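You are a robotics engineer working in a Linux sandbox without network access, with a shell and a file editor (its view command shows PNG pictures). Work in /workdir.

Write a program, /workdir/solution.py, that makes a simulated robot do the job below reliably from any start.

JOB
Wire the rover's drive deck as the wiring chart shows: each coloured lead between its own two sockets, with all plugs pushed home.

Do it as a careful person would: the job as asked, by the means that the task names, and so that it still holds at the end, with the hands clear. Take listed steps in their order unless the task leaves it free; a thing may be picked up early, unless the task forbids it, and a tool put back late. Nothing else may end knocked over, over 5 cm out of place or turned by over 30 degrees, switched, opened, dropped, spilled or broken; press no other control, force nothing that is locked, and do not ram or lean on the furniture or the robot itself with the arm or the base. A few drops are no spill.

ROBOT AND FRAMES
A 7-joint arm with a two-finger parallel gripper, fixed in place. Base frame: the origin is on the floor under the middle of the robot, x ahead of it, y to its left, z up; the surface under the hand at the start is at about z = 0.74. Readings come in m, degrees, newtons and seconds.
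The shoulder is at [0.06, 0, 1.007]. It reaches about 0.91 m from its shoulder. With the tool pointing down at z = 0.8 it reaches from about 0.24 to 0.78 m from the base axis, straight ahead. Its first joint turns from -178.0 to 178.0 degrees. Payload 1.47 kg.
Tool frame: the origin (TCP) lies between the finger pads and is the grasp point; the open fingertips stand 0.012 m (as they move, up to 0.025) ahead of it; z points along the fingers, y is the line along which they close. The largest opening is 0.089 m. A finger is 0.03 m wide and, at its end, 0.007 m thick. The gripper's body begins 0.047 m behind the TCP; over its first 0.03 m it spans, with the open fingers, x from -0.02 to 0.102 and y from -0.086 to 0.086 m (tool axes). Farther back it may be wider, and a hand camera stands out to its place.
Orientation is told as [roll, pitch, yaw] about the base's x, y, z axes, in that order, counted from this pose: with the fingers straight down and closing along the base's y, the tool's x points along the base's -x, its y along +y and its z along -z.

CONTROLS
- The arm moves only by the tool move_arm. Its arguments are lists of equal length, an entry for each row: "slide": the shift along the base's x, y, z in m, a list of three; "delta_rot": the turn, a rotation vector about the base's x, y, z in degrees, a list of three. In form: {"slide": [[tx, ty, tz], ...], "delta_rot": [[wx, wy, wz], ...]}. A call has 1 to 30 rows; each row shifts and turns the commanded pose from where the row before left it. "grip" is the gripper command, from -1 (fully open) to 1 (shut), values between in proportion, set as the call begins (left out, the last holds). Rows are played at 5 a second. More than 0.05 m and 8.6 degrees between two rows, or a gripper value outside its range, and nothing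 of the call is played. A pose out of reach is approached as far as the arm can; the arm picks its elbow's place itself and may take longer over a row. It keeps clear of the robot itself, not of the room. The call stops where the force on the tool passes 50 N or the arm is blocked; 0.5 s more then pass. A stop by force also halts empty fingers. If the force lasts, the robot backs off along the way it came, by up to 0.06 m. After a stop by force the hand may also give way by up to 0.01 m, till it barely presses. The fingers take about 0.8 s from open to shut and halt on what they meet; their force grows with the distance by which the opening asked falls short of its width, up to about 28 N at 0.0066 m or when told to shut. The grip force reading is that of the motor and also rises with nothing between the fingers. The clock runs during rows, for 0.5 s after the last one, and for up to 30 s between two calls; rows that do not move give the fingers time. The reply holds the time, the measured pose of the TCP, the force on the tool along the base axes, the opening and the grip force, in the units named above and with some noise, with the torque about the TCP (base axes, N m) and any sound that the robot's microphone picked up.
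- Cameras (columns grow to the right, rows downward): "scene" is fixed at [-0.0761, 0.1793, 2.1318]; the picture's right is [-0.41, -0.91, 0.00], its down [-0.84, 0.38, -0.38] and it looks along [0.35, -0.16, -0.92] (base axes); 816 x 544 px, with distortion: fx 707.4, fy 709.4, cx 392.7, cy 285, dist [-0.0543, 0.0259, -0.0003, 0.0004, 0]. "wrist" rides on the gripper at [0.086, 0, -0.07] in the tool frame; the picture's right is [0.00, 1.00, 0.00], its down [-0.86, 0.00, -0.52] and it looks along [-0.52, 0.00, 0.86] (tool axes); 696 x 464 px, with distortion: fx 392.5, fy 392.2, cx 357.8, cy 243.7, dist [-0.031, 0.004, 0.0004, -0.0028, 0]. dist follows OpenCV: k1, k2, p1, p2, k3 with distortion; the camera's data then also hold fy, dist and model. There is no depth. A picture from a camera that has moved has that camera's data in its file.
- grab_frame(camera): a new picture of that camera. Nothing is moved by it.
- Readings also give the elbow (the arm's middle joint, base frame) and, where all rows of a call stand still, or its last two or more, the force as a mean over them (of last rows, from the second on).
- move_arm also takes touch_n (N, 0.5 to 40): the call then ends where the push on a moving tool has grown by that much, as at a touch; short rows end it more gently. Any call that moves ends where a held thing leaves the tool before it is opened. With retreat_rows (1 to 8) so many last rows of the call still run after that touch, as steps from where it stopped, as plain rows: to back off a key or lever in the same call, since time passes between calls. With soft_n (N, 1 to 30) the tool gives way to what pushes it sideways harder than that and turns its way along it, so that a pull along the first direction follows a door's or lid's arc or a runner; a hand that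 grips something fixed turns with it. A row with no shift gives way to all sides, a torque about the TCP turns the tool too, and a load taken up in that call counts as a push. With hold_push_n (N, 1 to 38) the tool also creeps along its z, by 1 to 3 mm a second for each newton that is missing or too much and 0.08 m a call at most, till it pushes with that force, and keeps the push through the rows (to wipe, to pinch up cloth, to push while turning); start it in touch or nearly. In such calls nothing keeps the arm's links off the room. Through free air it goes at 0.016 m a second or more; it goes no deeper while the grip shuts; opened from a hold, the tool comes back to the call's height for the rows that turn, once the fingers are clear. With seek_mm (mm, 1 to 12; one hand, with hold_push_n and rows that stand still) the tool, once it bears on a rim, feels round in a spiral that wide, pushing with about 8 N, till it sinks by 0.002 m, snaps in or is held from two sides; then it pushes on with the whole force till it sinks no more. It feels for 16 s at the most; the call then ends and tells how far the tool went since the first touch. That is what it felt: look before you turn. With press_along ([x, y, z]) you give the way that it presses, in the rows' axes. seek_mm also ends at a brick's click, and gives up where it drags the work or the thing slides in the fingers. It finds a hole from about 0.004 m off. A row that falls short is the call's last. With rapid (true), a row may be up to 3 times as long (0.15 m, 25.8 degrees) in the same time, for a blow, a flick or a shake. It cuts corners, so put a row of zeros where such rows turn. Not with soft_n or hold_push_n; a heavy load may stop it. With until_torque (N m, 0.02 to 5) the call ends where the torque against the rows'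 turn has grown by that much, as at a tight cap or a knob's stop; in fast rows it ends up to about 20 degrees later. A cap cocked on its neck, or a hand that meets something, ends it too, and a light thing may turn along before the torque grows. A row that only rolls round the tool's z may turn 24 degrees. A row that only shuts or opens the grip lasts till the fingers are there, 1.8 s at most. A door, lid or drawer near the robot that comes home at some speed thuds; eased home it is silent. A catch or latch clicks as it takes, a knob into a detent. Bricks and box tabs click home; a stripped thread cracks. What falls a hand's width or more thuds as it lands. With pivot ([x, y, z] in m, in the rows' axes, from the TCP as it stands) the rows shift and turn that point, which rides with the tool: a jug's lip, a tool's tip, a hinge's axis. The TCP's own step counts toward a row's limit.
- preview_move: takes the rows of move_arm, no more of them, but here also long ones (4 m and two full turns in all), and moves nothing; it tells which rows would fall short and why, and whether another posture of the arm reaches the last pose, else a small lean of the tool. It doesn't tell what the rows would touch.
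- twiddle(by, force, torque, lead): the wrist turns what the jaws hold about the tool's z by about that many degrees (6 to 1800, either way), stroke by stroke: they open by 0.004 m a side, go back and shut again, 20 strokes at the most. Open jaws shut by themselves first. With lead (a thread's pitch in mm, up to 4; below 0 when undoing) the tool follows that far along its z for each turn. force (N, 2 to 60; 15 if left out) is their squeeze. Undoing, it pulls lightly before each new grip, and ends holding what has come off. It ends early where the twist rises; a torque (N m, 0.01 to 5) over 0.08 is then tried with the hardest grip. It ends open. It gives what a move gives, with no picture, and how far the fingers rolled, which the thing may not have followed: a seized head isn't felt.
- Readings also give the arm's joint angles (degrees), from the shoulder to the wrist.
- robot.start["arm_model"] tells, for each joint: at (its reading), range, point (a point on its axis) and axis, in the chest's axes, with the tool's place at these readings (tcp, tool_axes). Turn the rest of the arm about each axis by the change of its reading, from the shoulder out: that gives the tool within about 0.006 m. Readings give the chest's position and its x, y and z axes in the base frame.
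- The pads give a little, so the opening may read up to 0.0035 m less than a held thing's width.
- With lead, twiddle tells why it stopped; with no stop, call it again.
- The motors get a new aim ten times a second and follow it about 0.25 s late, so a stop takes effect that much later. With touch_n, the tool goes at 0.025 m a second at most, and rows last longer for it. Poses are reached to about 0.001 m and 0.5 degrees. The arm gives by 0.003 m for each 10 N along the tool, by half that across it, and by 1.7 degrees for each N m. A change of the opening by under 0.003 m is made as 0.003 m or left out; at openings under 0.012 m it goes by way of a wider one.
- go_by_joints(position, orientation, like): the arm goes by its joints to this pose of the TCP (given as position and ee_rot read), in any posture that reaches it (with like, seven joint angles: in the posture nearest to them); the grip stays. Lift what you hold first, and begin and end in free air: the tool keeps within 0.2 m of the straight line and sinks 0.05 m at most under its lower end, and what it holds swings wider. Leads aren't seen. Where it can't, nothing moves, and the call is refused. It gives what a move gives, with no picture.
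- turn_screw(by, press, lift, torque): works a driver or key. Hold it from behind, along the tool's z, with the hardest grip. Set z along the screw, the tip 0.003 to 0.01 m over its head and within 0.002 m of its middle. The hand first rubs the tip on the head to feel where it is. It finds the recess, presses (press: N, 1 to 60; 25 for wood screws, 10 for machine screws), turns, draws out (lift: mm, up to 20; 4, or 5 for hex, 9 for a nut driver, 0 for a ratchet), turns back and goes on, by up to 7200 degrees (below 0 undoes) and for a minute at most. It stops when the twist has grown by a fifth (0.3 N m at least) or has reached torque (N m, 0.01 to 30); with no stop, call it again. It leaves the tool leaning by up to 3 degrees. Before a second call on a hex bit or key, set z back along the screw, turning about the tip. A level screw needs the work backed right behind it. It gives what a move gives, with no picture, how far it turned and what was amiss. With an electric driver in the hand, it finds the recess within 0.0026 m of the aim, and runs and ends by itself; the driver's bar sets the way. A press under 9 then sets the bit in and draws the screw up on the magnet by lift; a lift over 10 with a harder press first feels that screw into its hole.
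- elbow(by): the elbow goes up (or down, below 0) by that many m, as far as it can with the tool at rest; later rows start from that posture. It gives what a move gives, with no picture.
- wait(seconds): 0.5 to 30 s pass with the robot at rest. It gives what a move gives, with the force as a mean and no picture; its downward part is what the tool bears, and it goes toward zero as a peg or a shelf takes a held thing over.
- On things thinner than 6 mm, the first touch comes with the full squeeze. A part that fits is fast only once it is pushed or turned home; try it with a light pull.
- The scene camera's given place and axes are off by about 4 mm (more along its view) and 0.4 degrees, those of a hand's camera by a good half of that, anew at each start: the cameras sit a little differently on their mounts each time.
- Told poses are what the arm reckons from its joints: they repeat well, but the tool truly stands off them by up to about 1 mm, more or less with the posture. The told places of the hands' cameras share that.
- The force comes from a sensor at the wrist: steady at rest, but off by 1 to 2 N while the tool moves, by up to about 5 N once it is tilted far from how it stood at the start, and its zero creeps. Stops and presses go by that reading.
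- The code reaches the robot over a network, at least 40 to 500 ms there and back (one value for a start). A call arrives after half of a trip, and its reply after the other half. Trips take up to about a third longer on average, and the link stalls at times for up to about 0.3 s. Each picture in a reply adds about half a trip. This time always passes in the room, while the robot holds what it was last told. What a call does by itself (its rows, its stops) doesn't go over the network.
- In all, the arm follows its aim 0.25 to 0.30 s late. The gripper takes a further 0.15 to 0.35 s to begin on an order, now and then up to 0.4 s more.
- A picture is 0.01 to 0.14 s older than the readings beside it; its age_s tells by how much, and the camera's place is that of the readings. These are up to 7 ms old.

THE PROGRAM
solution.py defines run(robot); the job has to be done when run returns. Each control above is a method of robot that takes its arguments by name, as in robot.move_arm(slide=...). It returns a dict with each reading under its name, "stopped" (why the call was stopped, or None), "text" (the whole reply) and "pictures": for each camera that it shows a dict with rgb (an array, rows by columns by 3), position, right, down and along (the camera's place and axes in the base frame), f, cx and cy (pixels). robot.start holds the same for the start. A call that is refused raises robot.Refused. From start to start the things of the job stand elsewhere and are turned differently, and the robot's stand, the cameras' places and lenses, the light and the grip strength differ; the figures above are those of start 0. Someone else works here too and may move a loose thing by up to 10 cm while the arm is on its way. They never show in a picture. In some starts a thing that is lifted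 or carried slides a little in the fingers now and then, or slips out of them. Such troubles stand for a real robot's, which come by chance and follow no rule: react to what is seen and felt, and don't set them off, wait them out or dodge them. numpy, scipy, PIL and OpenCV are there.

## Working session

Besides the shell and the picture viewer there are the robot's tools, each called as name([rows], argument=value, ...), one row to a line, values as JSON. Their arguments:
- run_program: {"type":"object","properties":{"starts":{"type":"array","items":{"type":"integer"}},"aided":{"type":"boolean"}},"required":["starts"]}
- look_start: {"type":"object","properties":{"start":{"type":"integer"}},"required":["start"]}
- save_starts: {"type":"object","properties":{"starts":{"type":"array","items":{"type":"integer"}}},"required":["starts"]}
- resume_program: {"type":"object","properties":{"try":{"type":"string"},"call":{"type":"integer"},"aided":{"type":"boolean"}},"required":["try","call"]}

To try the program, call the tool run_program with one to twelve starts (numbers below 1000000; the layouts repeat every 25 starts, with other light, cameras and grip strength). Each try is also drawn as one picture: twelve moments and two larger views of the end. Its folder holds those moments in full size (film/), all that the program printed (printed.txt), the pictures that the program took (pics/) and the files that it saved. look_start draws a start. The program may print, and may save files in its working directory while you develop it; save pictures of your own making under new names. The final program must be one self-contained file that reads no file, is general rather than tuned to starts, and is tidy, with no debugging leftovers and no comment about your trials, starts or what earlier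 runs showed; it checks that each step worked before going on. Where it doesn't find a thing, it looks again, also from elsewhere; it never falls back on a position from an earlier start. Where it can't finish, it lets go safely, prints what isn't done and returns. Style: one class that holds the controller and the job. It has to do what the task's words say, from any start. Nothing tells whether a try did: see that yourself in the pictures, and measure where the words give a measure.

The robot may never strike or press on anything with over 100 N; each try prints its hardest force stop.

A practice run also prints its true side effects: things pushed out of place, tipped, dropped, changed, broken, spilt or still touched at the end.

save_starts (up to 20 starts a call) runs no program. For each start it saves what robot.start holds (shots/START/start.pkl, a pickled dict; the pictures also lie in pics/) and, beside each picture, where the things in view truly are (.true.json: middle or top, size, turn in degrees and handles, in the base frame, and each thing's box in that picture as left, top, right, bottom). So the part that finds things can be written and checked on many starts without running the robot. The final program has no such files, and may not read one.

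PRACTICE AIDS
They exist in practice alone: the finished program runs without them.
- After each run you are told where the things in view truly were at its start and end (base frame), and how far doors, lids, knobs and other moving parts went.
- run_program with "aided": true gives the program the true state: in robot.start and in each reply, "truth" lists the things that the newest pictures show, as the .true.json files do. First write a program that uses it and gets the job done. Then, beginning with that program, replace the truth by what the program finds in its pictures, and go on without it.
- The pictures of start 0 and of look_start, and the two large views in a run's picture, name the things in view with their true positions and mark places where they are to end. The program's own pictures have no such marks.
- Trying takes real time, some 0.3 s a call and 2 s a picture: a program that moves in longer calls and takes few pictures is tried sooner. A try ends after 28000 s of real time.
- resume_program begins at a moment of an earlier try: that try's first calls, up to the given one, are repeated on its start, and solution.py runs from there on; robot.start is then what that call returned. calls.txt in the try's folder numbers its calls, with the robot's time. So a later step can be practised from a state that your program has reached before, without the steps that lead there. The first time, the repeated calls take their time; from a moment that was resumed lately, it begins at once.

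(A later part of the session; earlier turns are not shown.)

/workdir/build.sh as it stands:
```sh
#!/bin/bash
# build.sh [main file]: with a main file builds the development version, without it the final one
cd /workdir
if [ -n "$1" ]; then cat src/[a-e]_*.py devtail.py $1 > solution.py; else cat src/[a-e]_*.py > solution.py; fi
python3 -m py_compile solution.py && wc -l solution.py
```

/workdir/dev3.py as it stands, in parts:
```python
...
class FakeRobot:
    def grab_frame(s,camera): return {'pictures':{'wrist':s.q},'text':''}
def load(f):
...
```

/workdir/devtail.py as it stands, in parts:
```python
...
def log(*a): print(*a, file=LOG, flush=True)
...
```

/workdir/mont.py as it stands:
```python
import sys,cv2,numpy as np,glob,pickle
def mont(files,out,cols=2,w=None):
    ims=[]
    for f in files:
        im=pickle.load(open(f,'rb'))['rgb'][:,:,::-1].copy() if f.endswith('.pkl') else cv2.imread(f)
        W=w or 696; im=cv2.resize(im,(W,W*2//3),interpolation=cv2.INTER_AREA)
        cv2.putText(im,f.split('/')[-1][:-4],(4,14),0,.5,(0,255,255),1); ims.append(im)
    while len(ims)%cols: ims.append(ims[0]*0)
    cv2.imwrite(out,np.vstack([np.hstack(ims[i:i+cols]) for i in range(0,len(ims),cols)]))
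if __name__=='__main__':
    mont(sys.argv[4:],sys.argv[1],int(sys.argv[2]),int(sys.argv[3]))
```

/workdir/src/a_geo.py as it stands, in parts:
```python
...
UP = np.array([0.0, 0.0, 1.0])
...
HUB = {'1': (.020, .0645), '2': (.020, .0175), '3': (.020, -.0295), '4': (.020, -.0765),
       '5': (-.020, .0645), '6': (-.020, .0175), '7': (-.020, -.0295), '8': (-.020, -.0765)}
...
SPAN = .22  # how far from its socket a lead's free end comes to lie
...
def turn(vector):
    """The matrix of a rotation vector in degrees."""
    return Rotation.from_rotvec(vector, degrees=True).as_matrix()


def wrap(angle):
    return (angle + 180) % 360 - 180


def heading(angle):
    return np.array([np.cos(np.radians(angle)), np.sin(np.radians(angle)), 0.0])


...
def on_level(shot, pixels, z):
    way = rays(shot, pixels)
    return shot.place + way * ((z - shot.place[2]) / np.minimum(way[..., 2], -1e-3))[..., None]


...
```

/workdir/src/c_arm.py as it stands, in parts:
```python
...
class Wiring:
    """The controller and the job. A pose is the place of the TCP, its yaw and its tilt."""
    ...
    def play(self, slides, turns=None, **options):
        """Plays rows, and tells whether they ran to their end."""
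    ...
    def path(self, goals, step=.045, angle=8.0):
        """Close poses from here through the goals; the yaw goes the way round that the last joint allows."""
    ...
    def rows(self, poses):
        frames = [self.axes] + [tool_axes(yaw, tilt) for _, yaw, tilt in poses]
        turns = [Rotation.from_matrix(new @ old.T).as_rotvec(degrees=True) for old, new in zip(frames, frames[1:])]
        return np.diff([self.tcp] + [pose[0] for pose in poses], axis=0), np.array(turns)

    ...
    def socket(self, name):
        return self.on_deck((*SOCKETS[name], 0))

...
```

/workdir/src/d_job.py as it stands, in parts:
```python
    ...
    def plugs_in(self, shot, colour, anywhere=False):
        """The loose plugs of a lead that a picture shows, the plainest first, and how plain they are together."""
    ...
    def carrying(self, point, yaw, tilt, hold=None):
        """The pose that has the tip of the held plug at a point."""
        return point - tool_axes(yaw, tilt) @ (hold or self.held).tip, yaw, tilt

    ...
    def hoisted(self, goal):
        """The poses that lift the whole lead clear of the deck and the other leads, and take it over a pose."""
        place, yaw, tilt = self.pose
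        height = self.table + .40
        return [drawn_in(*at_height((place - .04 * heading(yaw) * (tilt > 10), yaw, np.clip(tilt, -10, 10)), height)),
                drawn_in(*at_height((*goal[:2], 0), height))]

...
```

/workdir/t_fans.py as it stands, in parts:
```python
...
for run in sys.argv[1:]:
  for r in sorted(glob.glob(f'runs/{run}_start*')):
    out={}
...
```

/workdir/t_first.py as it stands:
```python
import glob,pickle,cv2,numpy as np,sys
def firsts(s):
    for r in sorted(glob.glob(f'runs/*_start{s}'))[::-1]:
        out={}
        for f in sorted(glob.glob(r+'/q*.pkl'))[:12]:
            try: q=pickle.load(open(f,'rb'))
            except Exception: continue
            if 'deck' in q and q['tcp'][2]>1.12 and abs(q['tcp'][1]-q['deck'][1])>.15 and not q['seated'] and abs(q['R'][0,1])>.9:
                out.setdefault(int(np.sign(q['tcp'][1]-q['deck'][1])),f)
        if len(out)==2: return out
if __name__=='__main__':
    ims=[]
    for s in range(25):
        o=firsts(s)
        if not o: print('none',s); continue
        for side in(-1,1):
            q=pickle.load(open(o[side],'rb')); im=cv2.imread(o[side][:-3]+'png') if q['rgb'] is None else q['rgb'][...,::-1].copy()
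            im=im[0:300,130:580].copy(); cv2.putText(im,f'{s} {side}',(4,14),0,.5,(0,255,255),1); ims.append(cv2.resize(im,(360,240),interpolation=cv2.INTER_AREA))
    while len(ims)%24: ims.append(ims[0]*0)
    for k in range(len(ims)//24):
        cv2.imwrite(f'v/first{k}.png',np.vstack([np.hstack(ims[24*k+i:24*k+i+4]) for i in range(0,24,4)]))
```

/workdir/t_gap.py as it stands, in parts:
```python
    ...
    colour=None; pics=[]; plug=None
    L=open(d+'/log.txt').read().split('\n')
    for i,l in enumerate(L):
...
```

View /workdir/v/a.png

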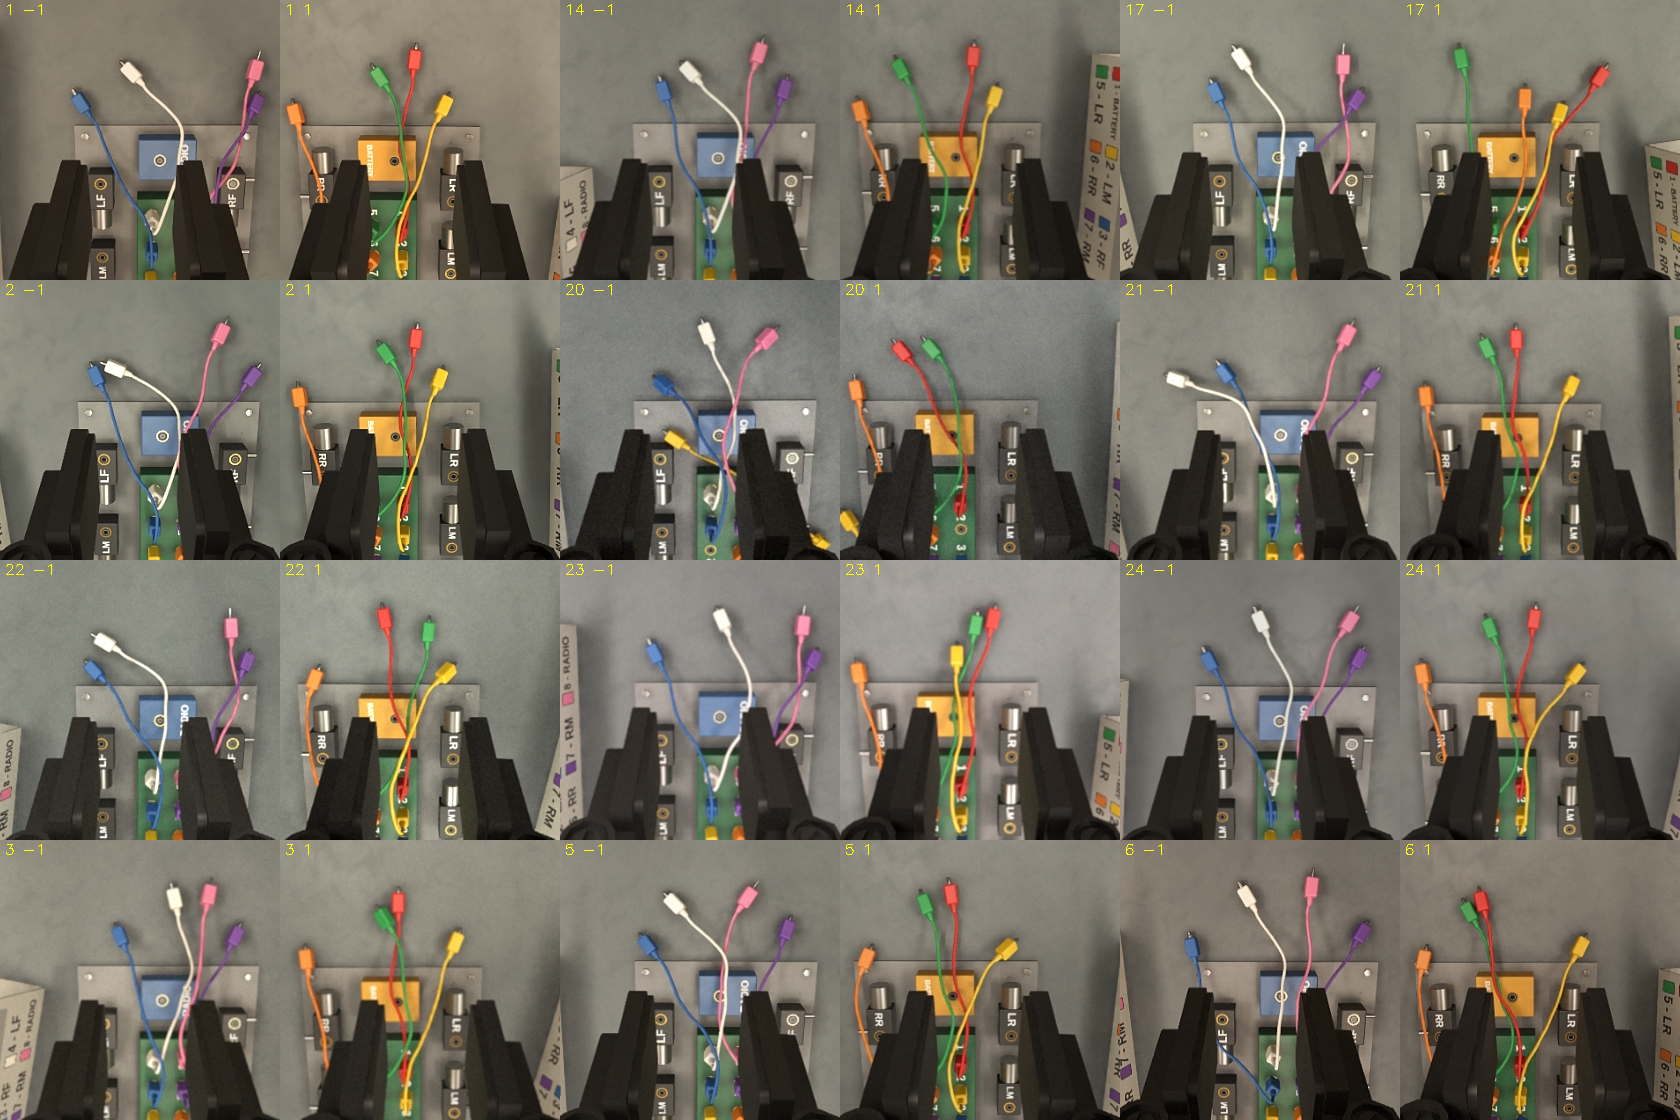

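```bash
cd /workdir && cat > t_drift.py <<'E'
from dev3 import *
import re,collections
S=collections.defaultdict(list)
for run in sys.argv[1:]:
  for d in sorted(glob.glob(f'runs/{run}_start*')):
    T=open(d+'/log.txt').read()
    q=pickle.load(open(d+'/q012.pkl','rb')); deck,skew=q['deck'],q['skew']
    for c,n in dict(red='1',green='5',yellow='2',orange='6',white='4',pink='8',blue='3',purple='7').items():
        m=re.search(r'bring_first \[%s\].*\n lay_ways -> \[([-\d.]+)(?:.*\n)*?set_in \[\[.*\] ([-\d.]+) ([-\d.]+)\]'%n,T)
        if not m: continue
        m2=re.search(r'take \[%s\](?:.*\n)*?   refit \w+ \[([^\]]+)\]'%c,T[m.end():])
        if not m2: continue
        p=np.array(m2.group(1).split(),float); loc=(p[:3]-deck)@turn([0,0,skew]); way=float(m.group(1))-skew
        nom=np.array([*HUB[n],0])+SPAN*heading(way)
        S[c].append((d[5:].replace('_start','/'),way,wrap(float(m.group(2))+180-way-skew),loc[0]*1000,loc[1]*1000,(loc[0]-nom[0])*1000,wrap(p[3]-skew-way)))
for c,v in S.items():
    a=np.array([x[1:] for x in v]); print(c,'median way,twist,x,y,dx,dyaw',np.median(a,0).round(),'sd',a.std(0).round())
    print('    ',' '.join(f'{x[0]}:t{x[2]:.0f},dx{x[5]:.0f}' for x in v))
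E
python3 t_drift.py 021 022
```

```text
red median way,twist,x,y,dx,dyaw [ 82.   7.  19. 284. -33.  10.] sd [ 2.  4. 28. 72. 28. 16.]
     021/1:t2,dx-30 021/14:t7,dx-77 021/16:t10,dx-37 021/2:t6,dx-27 021/3:t11,dx-33 021/5:t1,dx-26 021/6:t9,dx-54 021/8:t-1,dx-67 022/1:t3,dx-17 022/14:t7,dx-33 022/17:t-0,dx8 022/2:t6,dx-29 022/20:t5,dx-121 022/21:t10,dx-42 022/22:t1,dx-55 022/23:t10,dx2 022/24:t9,dx-17 022/3:t11,dx-29 022/5:t1,dx-42 022/6:t9,dx-64
green median way,twist,x,y,dx,dyaw [ 98. -44. -17. 269.  37.  16.] sd [ 2. 10. 28.  7. 29. 16.]
     021/1:t-44,dx32 021/14:t-42,dx-14 021/16:t-50,dx34 021/2:t-44,dx48 021/3:t-51,dx41 021/5:t-44,dx48 021/6:t-51,dx22 021/8:t-51,dx42 022/1:t-44,dx39 022/14:t-42,dx-10 022/17:t-7,dx9 022/2:t-44,dx48 022/20:t-44,dx33 022/21:t-55,dx36 022/22:t-48,dx117 022/23:t-38,dx94 022/24:t-54,dx44 022/3:t-51,dx43 022/5:t-44,dx27 022/6:t-55,dx21
yellow median way,twist,x,y,dx,dyaw [ 70.  18.  80. 222. -13.  -7.] sd [ 5.  5. 17.  6.  8.  8.]
     021/1:t22,dx-21 021/14:t23,dx-17 021/16:t31,dx-16 021/2:t22,dx-13 021/3:t17,dx-17 021/5:t22,dx-8 021/6:t16,dx6 021/8:t16,dx-9 022/1:t22,dx-23 022/14:t19,dx-20 022/17:t12,dx-11 022/2:t18,dx-13 022/21:t16,dx-15 022/22:t22,dx-21 022/23:t8,dx-3 022/24:t14,dx-4 022/3:t17,dx-10 022/5:t22,dx-15 022/6:t16,dx6
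orange median way,twist,x,y,dx,dyaw [ 110.   31. -110.  210.  -17.  -10.] sd [ 5. 17. 30.  8. 15. 16.]
     021/1:t26,dx-17 021/14:t-17,dx-11 021/16:t34,dx4 021/2:t26,dx-24 021/3:t36,dx4 021/5:t27,dx7 021/6:t35,dx-12 021/8:t36,dx-1 022/1:t26,dx-27 022/14:t28,dx-21 022/17:t-29,dx29 022/2:t40,dx-24 022/20:t28,dx-23 022/21:t39,dx-32 022/22:t27,dx-4 022/23:t34,dx-19 022/24:t36,dx-17 022/3:t36,dx-17 022/5:t28,dx-9 022/6:t39,dx-27
white median way,twist,x,y,dx,dyaw [ -78.  -47.   49. -269.  -12.   33.] sd [ 2.  6. 34. 17. 34. 16.]
     021/1:t-53,dx-18 021/14:t-54,dx-42 021/16:t-44,dx-48 021/2:t-53,dx15 021/3:t-37,dx7 021/5:t-51,dx-20 021/6:t-43,dx28 021/8:t-39,dx-12 022/1:t-53,dx-16 022/14:t-50,dx-5 022/17:t-42,dx8 022/2:t-53,dx9 022/20:t-51,dx-37 022/21:t-40,dx101 022/22:t-52,dx19 022/23:t-42,dx-46 022/24:t-42,dx-12 022/3:t-37,dx-54 022/5:t-51,dx5 022/6:t-43,dx-11
pink median way,twist,x,y,dx,dyaw [ -98.   19.  -66. -286.  -14.   -6.] sd [ 2. 29. 26.  7. 22. 13.]
     021/1:t-32,dx-46 021/14:t-36,dx-14 021/16:t19,dx-23 021/2:t-36,dx-28 021/3:t21,dx-2 021/5:t28,dx11 021/6:t21,dx33 021/8:t-35,dx-2 022/1:t-32,dx-47 022/14:t24,dx8 022/17:t-42,dx-24 022/2:t24,dx-14 022/20:t27,dx-12 022/21:t19,dx-24 022/22:t-43,dx-18 022/23:t-37,dx-38 022/24:t19,dx-30 022/3:t21,dx-2 022/5:t28,dx25 022/6:t21,dx21
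blue median way,twist,x,y,dx,dyaw [ -66.  -28.   96. -228.  -12.    7.] sd [ 2. 19. 16.  9. 14. 13.]
     021/1:t-28,dx-10 021/14:t-29,dx-16 021/16:t25,dx-13 021/2:t-29,dx-3 021/3:t-29,dx-20 021/5:t-28,dx-14 021/6:t26,dx21 021/8:t-34,dx-40 022/1:t-29,dx6 022/14:t-25,dx-15 022/17:t-21,dx-18 022/2:t-29,dx-12 022/20:t-28,dx-26 022/21:t-20,dx-25 022/22:t-28,dx-10 022/23:t-18,dx-2 022/24:t-21,dx-5 022/3:t-29,dx-29 022/5:t-28,dx-5 022/6:t26,dx18
purple median way,twist,x,y,dx,dyaw [-114.   23.  -89. -235.   21.   -1.] sd [ 0.  5. 14.  5. 14.  5.]
     021/1:t17,dx36 021/14:t18,dx28 021/16:t27,dx26 021/2:t17,dx-7 021/3:t28,dx28 021/5:t20,dx33 021/6:t28,dx15 021/8:t28,dx26 022/1:t17,dx-4 022/14:t18,dx33 022/17:t28,dx18 022/2:t17,dx1 022/20:t20,dx30 022/21:t27,dx-3 022/22:t20,dx6 022/23:t26,dx-6 022/24:t27,dx17 022/3:t28,dx24 022/5:t20,dx32 022/6:t28,dx15
```

```bash
cd /workdir && python3 - <<'E'
import json,glob,pickle
for s in (17,20,0):
    T=json.load(open(glob.glob(f'shots/{s}/**/*scene.true.json',recursive=True)[0]))
    T=T if isinstance(T,list) else T.get('things',T)
    for x in T:
        if 'plug' not in x['name']: print(s,{k:v for k,v in x.items() if k!='box'})
E
python3 mont.py v/a.png 2 816 $(ls shots/17/pics/*scene.png) runs/022_start17/q042.png runs/022_start17/q040.png runs/022_start17/q002.png
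```

```text
17 {'name': 'red lead', 'centre': [0.378, 0.402, 0.744], 'corners': [[0.494, 0.409, 0.748], [0.262, 0.394, 0.748], [0.262, 0.394, 0.748], [0.494, 0.409, 0.748]], 'top_z': 0.748}
17 {'name': 'yellow lead', 'centre': [0.359, -0.297, 0.744], 'corners': [[0.474, -0.285, 0.748], [0.243, -0.309, 0.748], [0.243, -0.309, 0.748], [0.474, -0.285, 0.748]], 'top_z': 0.748}
17 {'name': 'blue lead', 'centre': [0.404, 0.504, 0.744], 'corners': [[0.295, 0.544, 0.748], [0.295, 0.544, 0.748], [0.513, 0.464, 0.748], [0.513, 0.464, 0.748]], 'top_z': 0.748}
17 {'name': 'white lead', 'centre': [0.366, 0.254, 0.744], 'corners': [[0.482, 0.26, 0.748], [0.25, 0.249, 0.748], [0.25, 0.249, 0.748], [0.482, 0.26, 0.748]], 'top_z': 0.748}
17 {'name': 'green lead', 'centre': [0.473, -0.219, 0.744], 'corners': [[0.361, -0.192, 0.748], [0.361, -0.192, 0.748], [0.586, -0.248, 0.748], [0.586, -0.248, 0.748]], 'top_z': 0.748}
17 {'name': 'orange lead', 'centre': [0.482, 0.358, 0.744], 'corners': [[0.593, 0.392, 0.748], [0.371, 0.324, 0.748], [0.371, 0.324, 0.748], [0.593, 0.392, 0.748]], 'top_z': 0.748}
20 {'name': 'red lead', 'centre': [0.548, 0.341, 0.744], 'corners': [[0.433, 0.348, 0.748], [0.433, 0.348, 0.748], [0.664, 0.334, 0.748], [0.664, 0.334, 0.748]], 'top_z': 0.748}
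20 {'name': 'yellow lead', 'centre': [0.553, -0.231, 0.744], 'corners': [[0.438, -0.217, 0.748], [0.438, -0.217, 0.748], [0.668, -0.246, 0.748], [0.668, -0.246, 0.748]], 'top_z': 0.748}
20 {'name': 'blue lead', 'centre': [0.586, 0.386, 0.744], 'corners': [[0.702, 0.384, 0.748], [0.47, 0.388, 0.748], [0.47, 0.388, 0.748], [0.702, 0.384, 0.748]], 'top_z': 0.748}
20 {'name': 'white lead', 'centre': [0.462, 0.21, 0.744], 'corners': [[0.576, 0.229, 0.748], [0.35, 0.185, 0.748], [0.35, 0.185, 0.748], [0.576, 0.229, 0.748]], 'top_z': 0.748}
20 {'name': 'green lead', 'centre': [0.459, -0.221, 0.744], 'corners': [[0.575, -0.218, 0.748], [0.343, -0.224, 0.748], [0.343, -0.224, 0.748], [0.575, -0.218, 0.748]], 'top_z': 0.748}
20 {'name': 'orange lead', 'centre': [0.471, 0.286, 0.744], 'corners': [[0.582, 0.319, 0.748], [0.36, 0.253, 0.748], [0.36, 0.253, 0.748], [0.582, 0.319, 0.748]], 'top_z': 0.748}
0 {'name': 'red lead', 'centre': [0.419, 0.299, 0.744], 'corners': [[0.534, 0.314, 0.748], [0.304, 0.285, 0.748], [0.304, 0.285, 0.748], [0.534, 0.314, 0.748]], 'top_z': 0.748}
0 {'name': 'yellow lead', 'centre': [0.437, -0.398, 0.744], 'corners': [[0.553, -0.397, 0.748], [0.321, -0.4, 0.748], [0.321, -0.4, 0.748], [0.553, -0.397, 0.748]], 'top_z': 0.748}
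0 {'name': 'blue lead', 'centre': [0.362, 0.364, 0.744], 'corners': [[0.478, 0.366, 0.748], [0.246, 0.362, 0.748], [0.246, 0.362, 0.748], [0.478, 0.366, 0.748]], 'top_z': 0.748}
0 {'name': 'white lead', 'centre': [0.481, 0.17, 0.744], 'corners': [[0.597, 0.184, 0.748], [0.366, 0.157, 0.748], [0.366, 0.157, 0.748], [0.597, 0.184, 0.748]], 'top_z': 0.748}
0 {'name': 'green lead', 'centre': [0.375, -0.265, 0.744], 'corners': [[0.264, -0.243, 0.748], [0.264, -0.243, 0.748], [0.491, -0.267, 0.748], [0.491, -0.267, 0.748]], 'top_z': 0.748}
0 {'name': 'orange lead', 'centre': [0.407, 0.23, 0.744], 'corners': [[0.522, 0.242, 0.748], [0.291, 0.218, 0.748], [0.291, 0.218, 0.748], [0.522, 0.242, 0.748]], 'top_z': 0.748}
```

View /workdir/v/a.png

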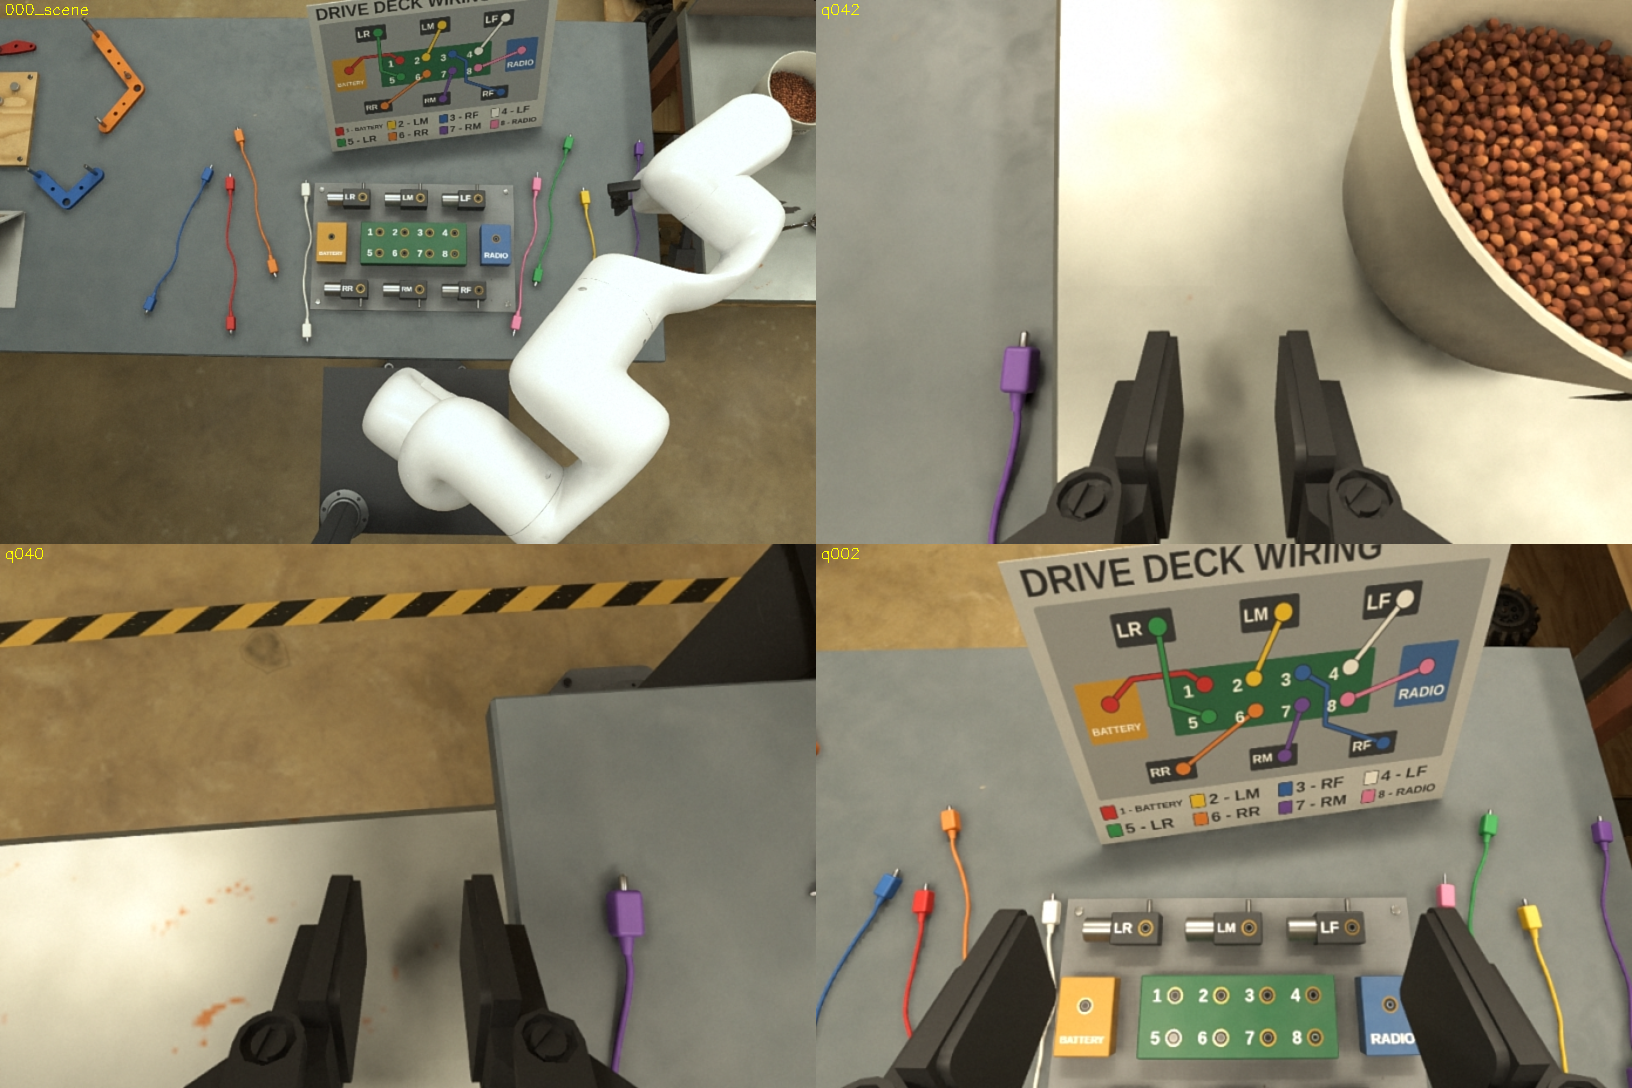

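```bash
cd /workdir && cat > t_edge.py <<'E'
from dev3 import *
from t_first import firsts
w,s,q=load('runs/022_start17/q042.pkl'); k=696/816
print(w.deck,w.skew)
for z in (.84,.86,.88):
    print(z,on_level(s,np.array([(1057-816,20),(1055-816,500)])*k,z),'tub foot',on_level(s,np.array([(1345-816,200),(1400-816,330)])*k,z))
w,s,q=load('runs/022_start17/q040.pkl')
print('table corner',on_level(s,np.array([(492,698-544),(520,1000-544)])*k,w.table), 'counter front',on_level(s,np.array([(5,842-544),(490,808-544)])*k,.86))
for st in range(25):
    o=firsts(st)
    if not o: continue
    w,s,q=load(o[-1])
    g=cv2.GaussianBlur(s.tint,(0,0),1.5); ys=[]
    for col in (100,200,300,400,480):
        r=next((r for r in range(70,2,-1) if g[r-3:r,col].min()>.3),None)
        if r: ys.append(on_level(s,np.array([col,r],float),w.table)-w.deck)
    w2,s2,_=load(o[1])
    P=[(c,p) for c in('purple',) for p in w.plugs_in(s,c)[0]]+[(c,p) for c in('blue',) for p in w2.plugs_in(s2,c)[0]]
    print(st,'deck',w.deck[:2].round(3),f'skew {w.skew:.1f}','edge',' '.join(f'({y[0]:.2f},{y[1]:.3f})' for y in ys),'|',' '.join(f'{c[:2]}({p[0]-w.deck[0]:.2f},{p[1]-w.deck[1]:.3f},{p[3]:.0f})' for c,p in P))
E
python3 t_edge.py
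```

```text
[0.3942 0.0494 0.7723] 0.00014828371551159776
0.84 [[ 0.7429 -0.4497  0.84  ]
 [ 0.5449 -0.4502  0.84  ]] tub foot [[ 0.6512 -0.5665  0.84  ]
 [ 0.5974 -0.5819  0.84  ]]
0.86 [[ 0.725  -0.4574  0.86  ]
 [ 0.5496 -0.4578  0.86  ]] tub foot [[ 0.6438 -0.5609  0.86  ]
 [ 0.5962 -0.5745  0.86  ]]
0.88 [[ 0.7072 -0.465   0.88  ]
 [ 0.5543 -0.4655  0.88  ]] tub foot [[ 0.6364 -0.5552  0.88  ]
 [ 0.5949 -0.5671  0.88  ]]
table corner [[ 0.1817 -0.4295  0.7398]
 [ 0.3664 -0.4328  0.7398]] counter front [[ 0.281  -0.625   0.86  ]
 [ 0.2814 -0.4602  0.86  ]]
0 deck [ 0.394 -0.052] skew -0.1 edge (0.36,-0.479) (0.23,-0.478) (0.11,-0.478) (-0.01,-0.476) (-0.11,-0.479) | pu(0.22,-0.409,5) pu(-0.05,-0.428,185) bl(-0.17,0.413,182) bl(0.10,0.417,2)
1 deck [ 0.394 -0.1  ] skew -0.3 edge (0.35,-0.480) (0.23,-0.478) (0.11,-0.478) (-0.01,-0.476) (-0.11,-0.479) | pu(0.26,-0.431,-4) pu(-0.01,-0.396,174) bl(0.13,0.381,3) bl(-0.14,0.373,182)
2 deck [ 0.395 -0.1  ] skew -0.1 edge (0.36,-0.478) (0.23,-0.477) (0.11,-0.478) (-0.01,-0.429) (-0.11,-0.477) | pu(0.22,-0.327,26) pu(-0.03,-0.439,206) bl(-0.11,0.466,166) bl(0.15,0.398,347)
3 deck [ 0.445 -0.149] skew -0.2 edge (0.36,-0.480) (0.23,-0.478) (0.11,-0.478) (-0.01,-0.476) (-0.11,-0.477) | pu(0.19,-0.411,353) pu(-0.08,-0.371,173) bl(0.22,0.374,2) bl(-0.06,0.375,179)
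5 deck [0.496 0.001] skew 0.1 edge (0.35,-0.477) (0.23,-0.476) (0.11,-0.477) (-0.01,-0.476) (-0.11,-0.478) | pu(0.15,-0.404,1) pu(-0.12,-0.406,182) bl(0.13,0.474,10) bl(-0.14,0.435,189)
6 deck [ 0.496 -0.051] skew 0.2 edge (0.36,-0.479) (0.23,-0.478) (0.11,-0.478) (-0.01,-0.430) (-0.11,-0.480) | pu(0.25,-0.372,16) pu(-0.01,-0.434,195) bl(0.24,0.356,351) bl(-0.03,0.405,170)
7 deck [ 0.545 -0.05 ] skew -0.2 edge (0.34,-0.479) (0.21,-0.479) (0.09,-0.479) (-0.03,-0.477) (-0.13,-0.479) | pu(0.18,-0.369,4) pu(-0.09,-0.370,175) bl(0.12,0.422,3) bl(-0.15,0.419,181)
8 deck [ 0.496 -0.05 ] skew -0.0 edge (0.36,-0.479) (0.23,-0.478) (0.11,-0.478) (-0.01,-0.427) (-0.11,-0.432) | pu(-0.14,-0.435,184) pu(0.13,-0.423,3) bl(-0.16,0.417,187) bl(0.11,0.446,8)
14 deck [ 0.393 -0.001] skew 0.2 edge (0.35,-0.479) (0.22,-0.479) (0.10,-0.481) (-0.02,-0.480) (-0.12,-0.481) | pu(0.17,-0.418,352) pu(-0.10,-0.404,186) bl(-0.18,0.401,180) bl(0.10,0.393,-0)
16 deck [ 0.445 -0.05 ] skew -0.1 edge (0.35,-0.479) (0.23,-0.479) (0.11,-0.478) (-0.01,-0.477) (-0.11,-0.480) | pu(-0.15,-0.427,189) pu(0.12,-0.392,8) bl(-0.13,0.471,172) bl(0.14,0.427,353)
17 deck [0.394 0.049] skew 0.0 edge (0.35,-0.479) (0.23,-0.478) (0.11,-0.478) (-0.02,-0.477) (-0.11,-0.479) | pu(0.20,-0.444,-3) pu(-0.07,-0.418,176) bl(0.14,0.407,342)
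20 deck [ 0.496 -0.001] skew -0.2 edge (0.35,-0.481) (0.22,-0.480) (0.10,-0.479) (-0.02,-0.435) (-0.11,-0.480) | pu(-0.08,-0.442,190) pu(0.19,-0.401,9) bl(-0.05,0.390,180) bl(0.23,0.385,1)
21 deck [ 0.445 -0.049] skew -0.1 edge (0.36,-0.480) (0.24,-0.478) (0.11,-0.478) (-0.01,-0.477) (-0.11,-0.478) | pu(-0.08,-0.389,189) pu(0.19,-0.350,9) bl(-0.15,0.450,172) bl(0.12,0.405,352)
22 deck [0.496 0.001] skew -0.0 edge (0.36,-0.479) (0.24,-0.429) (0.11,-0.476) (-0.01,-0.438) (-0.11,-0.478) | pu(0.23,-0.431,5) pu(-0.04,-0.441,184) bl(-0.10,0.445,175) bl(0.18,0.420,-4)
23 deck [0.496 0.049] skew 0.4 edge (0.35,-0.477) (0.23,-0.476) (0.11,-0.478) (-0.01,-0.477) (-0.11,-0.482) | pu(-0.12,-0.387,181) pu(0.15,-0.392,-0) bl(-0.15,0.468,162)
24 deck [0.445 0.049] skew -0.2 edge (0.36,-0.480) (0.23,-0.479) (0.11,-0.479) (-0.01,-0.477) (-0.11,-0.479) | pu(-0.09,-0.371,184) pu(0.18,-0.362,3) bl(-0.08,0.393,173) bl(0.19,0.358,-6)
```

```bash
cd /workdir && cp -r src old/src_022 && cat > m_hoist.py <<'E'
def run(robot):
    w = Wiring(robot)
    w.deck = np.array([.496, -.001, .7723])
    w.held = SimpleNamespace(colour='green', tip=np.array([.0056, 0, .046]), angle=30, tries=1)
    mouth = w.socket('5'); out = heading(97.8); lay = 277.8, 45
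    goals = [w.carrying(mouth + SPAN * out + .17 * UP, *lay)]
    poses = w.path(w.hoisted(goals[0]) + goals)
    print(len(poses))
    for a, b in ((0, 4), (4, 8), (8, 12), (12, 15), (15, 18), (18, 22)):
        s, t = w.rows(poses[a:b]); w.play(s, t)
        print(w.tcp, w.force, [l for l in w.state['text'].split('\n') if 'heard' in l])
        for cam in ('scene', 'wrist'):
            cv2.imwrite(f'h_{cam}{b:02d}.png', robot.grab_frame(camera=cam)['pictures'][cam]['rgb'][..., ::-1])
E
./build.sh m_hoist.py
```

```text
1398 solution.py
```

resume_program(try="022_start20", call=114, aided=true)

```text
start 20: the program ran to its end; ended at 208 s after 18 calls; force stops 0; side effects: drive green lead a is still touched; picture: runs/023_start20/film.png
truly, at the start (base frame, m): red lead middle [0.548, 0.341, 0.744]; red plug middle [0.412, 0.35, 0.748], turned -94.0 degrees; red plug middle [0.685, 0.332, 0.748], turned -94.0 degrees; yellow lead middle [0.553, -0.231, 0.744]; yellow plug middle [0.417, -0.214, 0.748], turned -97.0 degrees; yellow plug middle [0.688, -0.249, 0.748], turned -97.0 degrees; blue lead middle [0.586, 0.386, 0.744]; blue plug middle [0.449, 0.388, 0.748], turned -91.0 degrees; blue plug middle [0.723, 0.384, 0.748], turned -91.0 degrees; white lead middle [0.462, 0.21, 0.744]; white plug middle [0.331, 0.177, 0.748], turned -69.0 degrees; white plug middle [0.596, 0.234, 0.748], turned -77.0 degrees; green lead middle [0.459, -0.221, 0.744]; green plug middle [0.322, -0.224, 0.748], turned -89.0 degrees; green plug middle [0.595, -0.217, 0.748], turned -89.0 degrees; orange lead middle [0.471, 0.286, 0.744]
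truly, at the end (base frame, m): red lead middle [0.494, 0.153, 0.808]; red plug middle [0.44, 0.261, 0.753], turned -146.0 degrees; yellow lead middle [0.422, -0.195, 0.753]; yellow plug middle [0.554, -0.201, 0.751], turned -90.0 degrees; blue lead middle [0.586, 0.386, 0.744]; blue plug middle [0.449, 0.388, 0.748], turned -91.0 degrees; blue plug middle [0.723, 0.384, 0.748], turned -91.0 degrees; white lead middle [0.496, -0.164, 0.798]; white plug middle [0.52, -0.281, 0.751], turned 25.0 degrees; white plug middle [0.516, -0.077, 0.787], turned -40.0 degrees; green lead middle [0.435, 0.357, 1.017]; green plug middle [0.441, 0.319, 1.086], turned 7.0 degrees; green plug middle [0.433, 0.352, 0.881], turned -4.0 degrees; orange lead middle [0.47, 0.29, 0.744]; orange plug middle [0.34, 0.247, 0.748], turned -72.0 degrees; orange plug middle [0.602, 0.326, 0.748], turned -79.0 degrees
27
[ 0.3618 -0.2241  0.9729] [-1.4  0.8 -0.4] []
[ 0.3822 -0.2228  1.1405] [ 0.  -0.1 -1. ] []
[ 0.4005 -0.0579  1.1392] [-0.2 -0.1 -0.7] ['heard: thud']
[0.4135 0.069  1.1407] [ 0.  -0.6 -0.8] []
[0.4277 0.1929 1.1395] [-0.9 -0.4 -0.5] []
[0.4412 0.3178 1.1115] [-0.3  0.1 -0.6] []
```

```bash
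cd /workdir && python3 mont.py v/a.png 2 696 runs/023_start20/h_scene04.png runs/023_start20/h_wrist04.png runs/023_start20/h_scene08.png runs/023_start20/h_wrist08.png runs/023_start20/h_scene12.png runs/023_start20/h_wrist12.png
```

```text
(no output)
```

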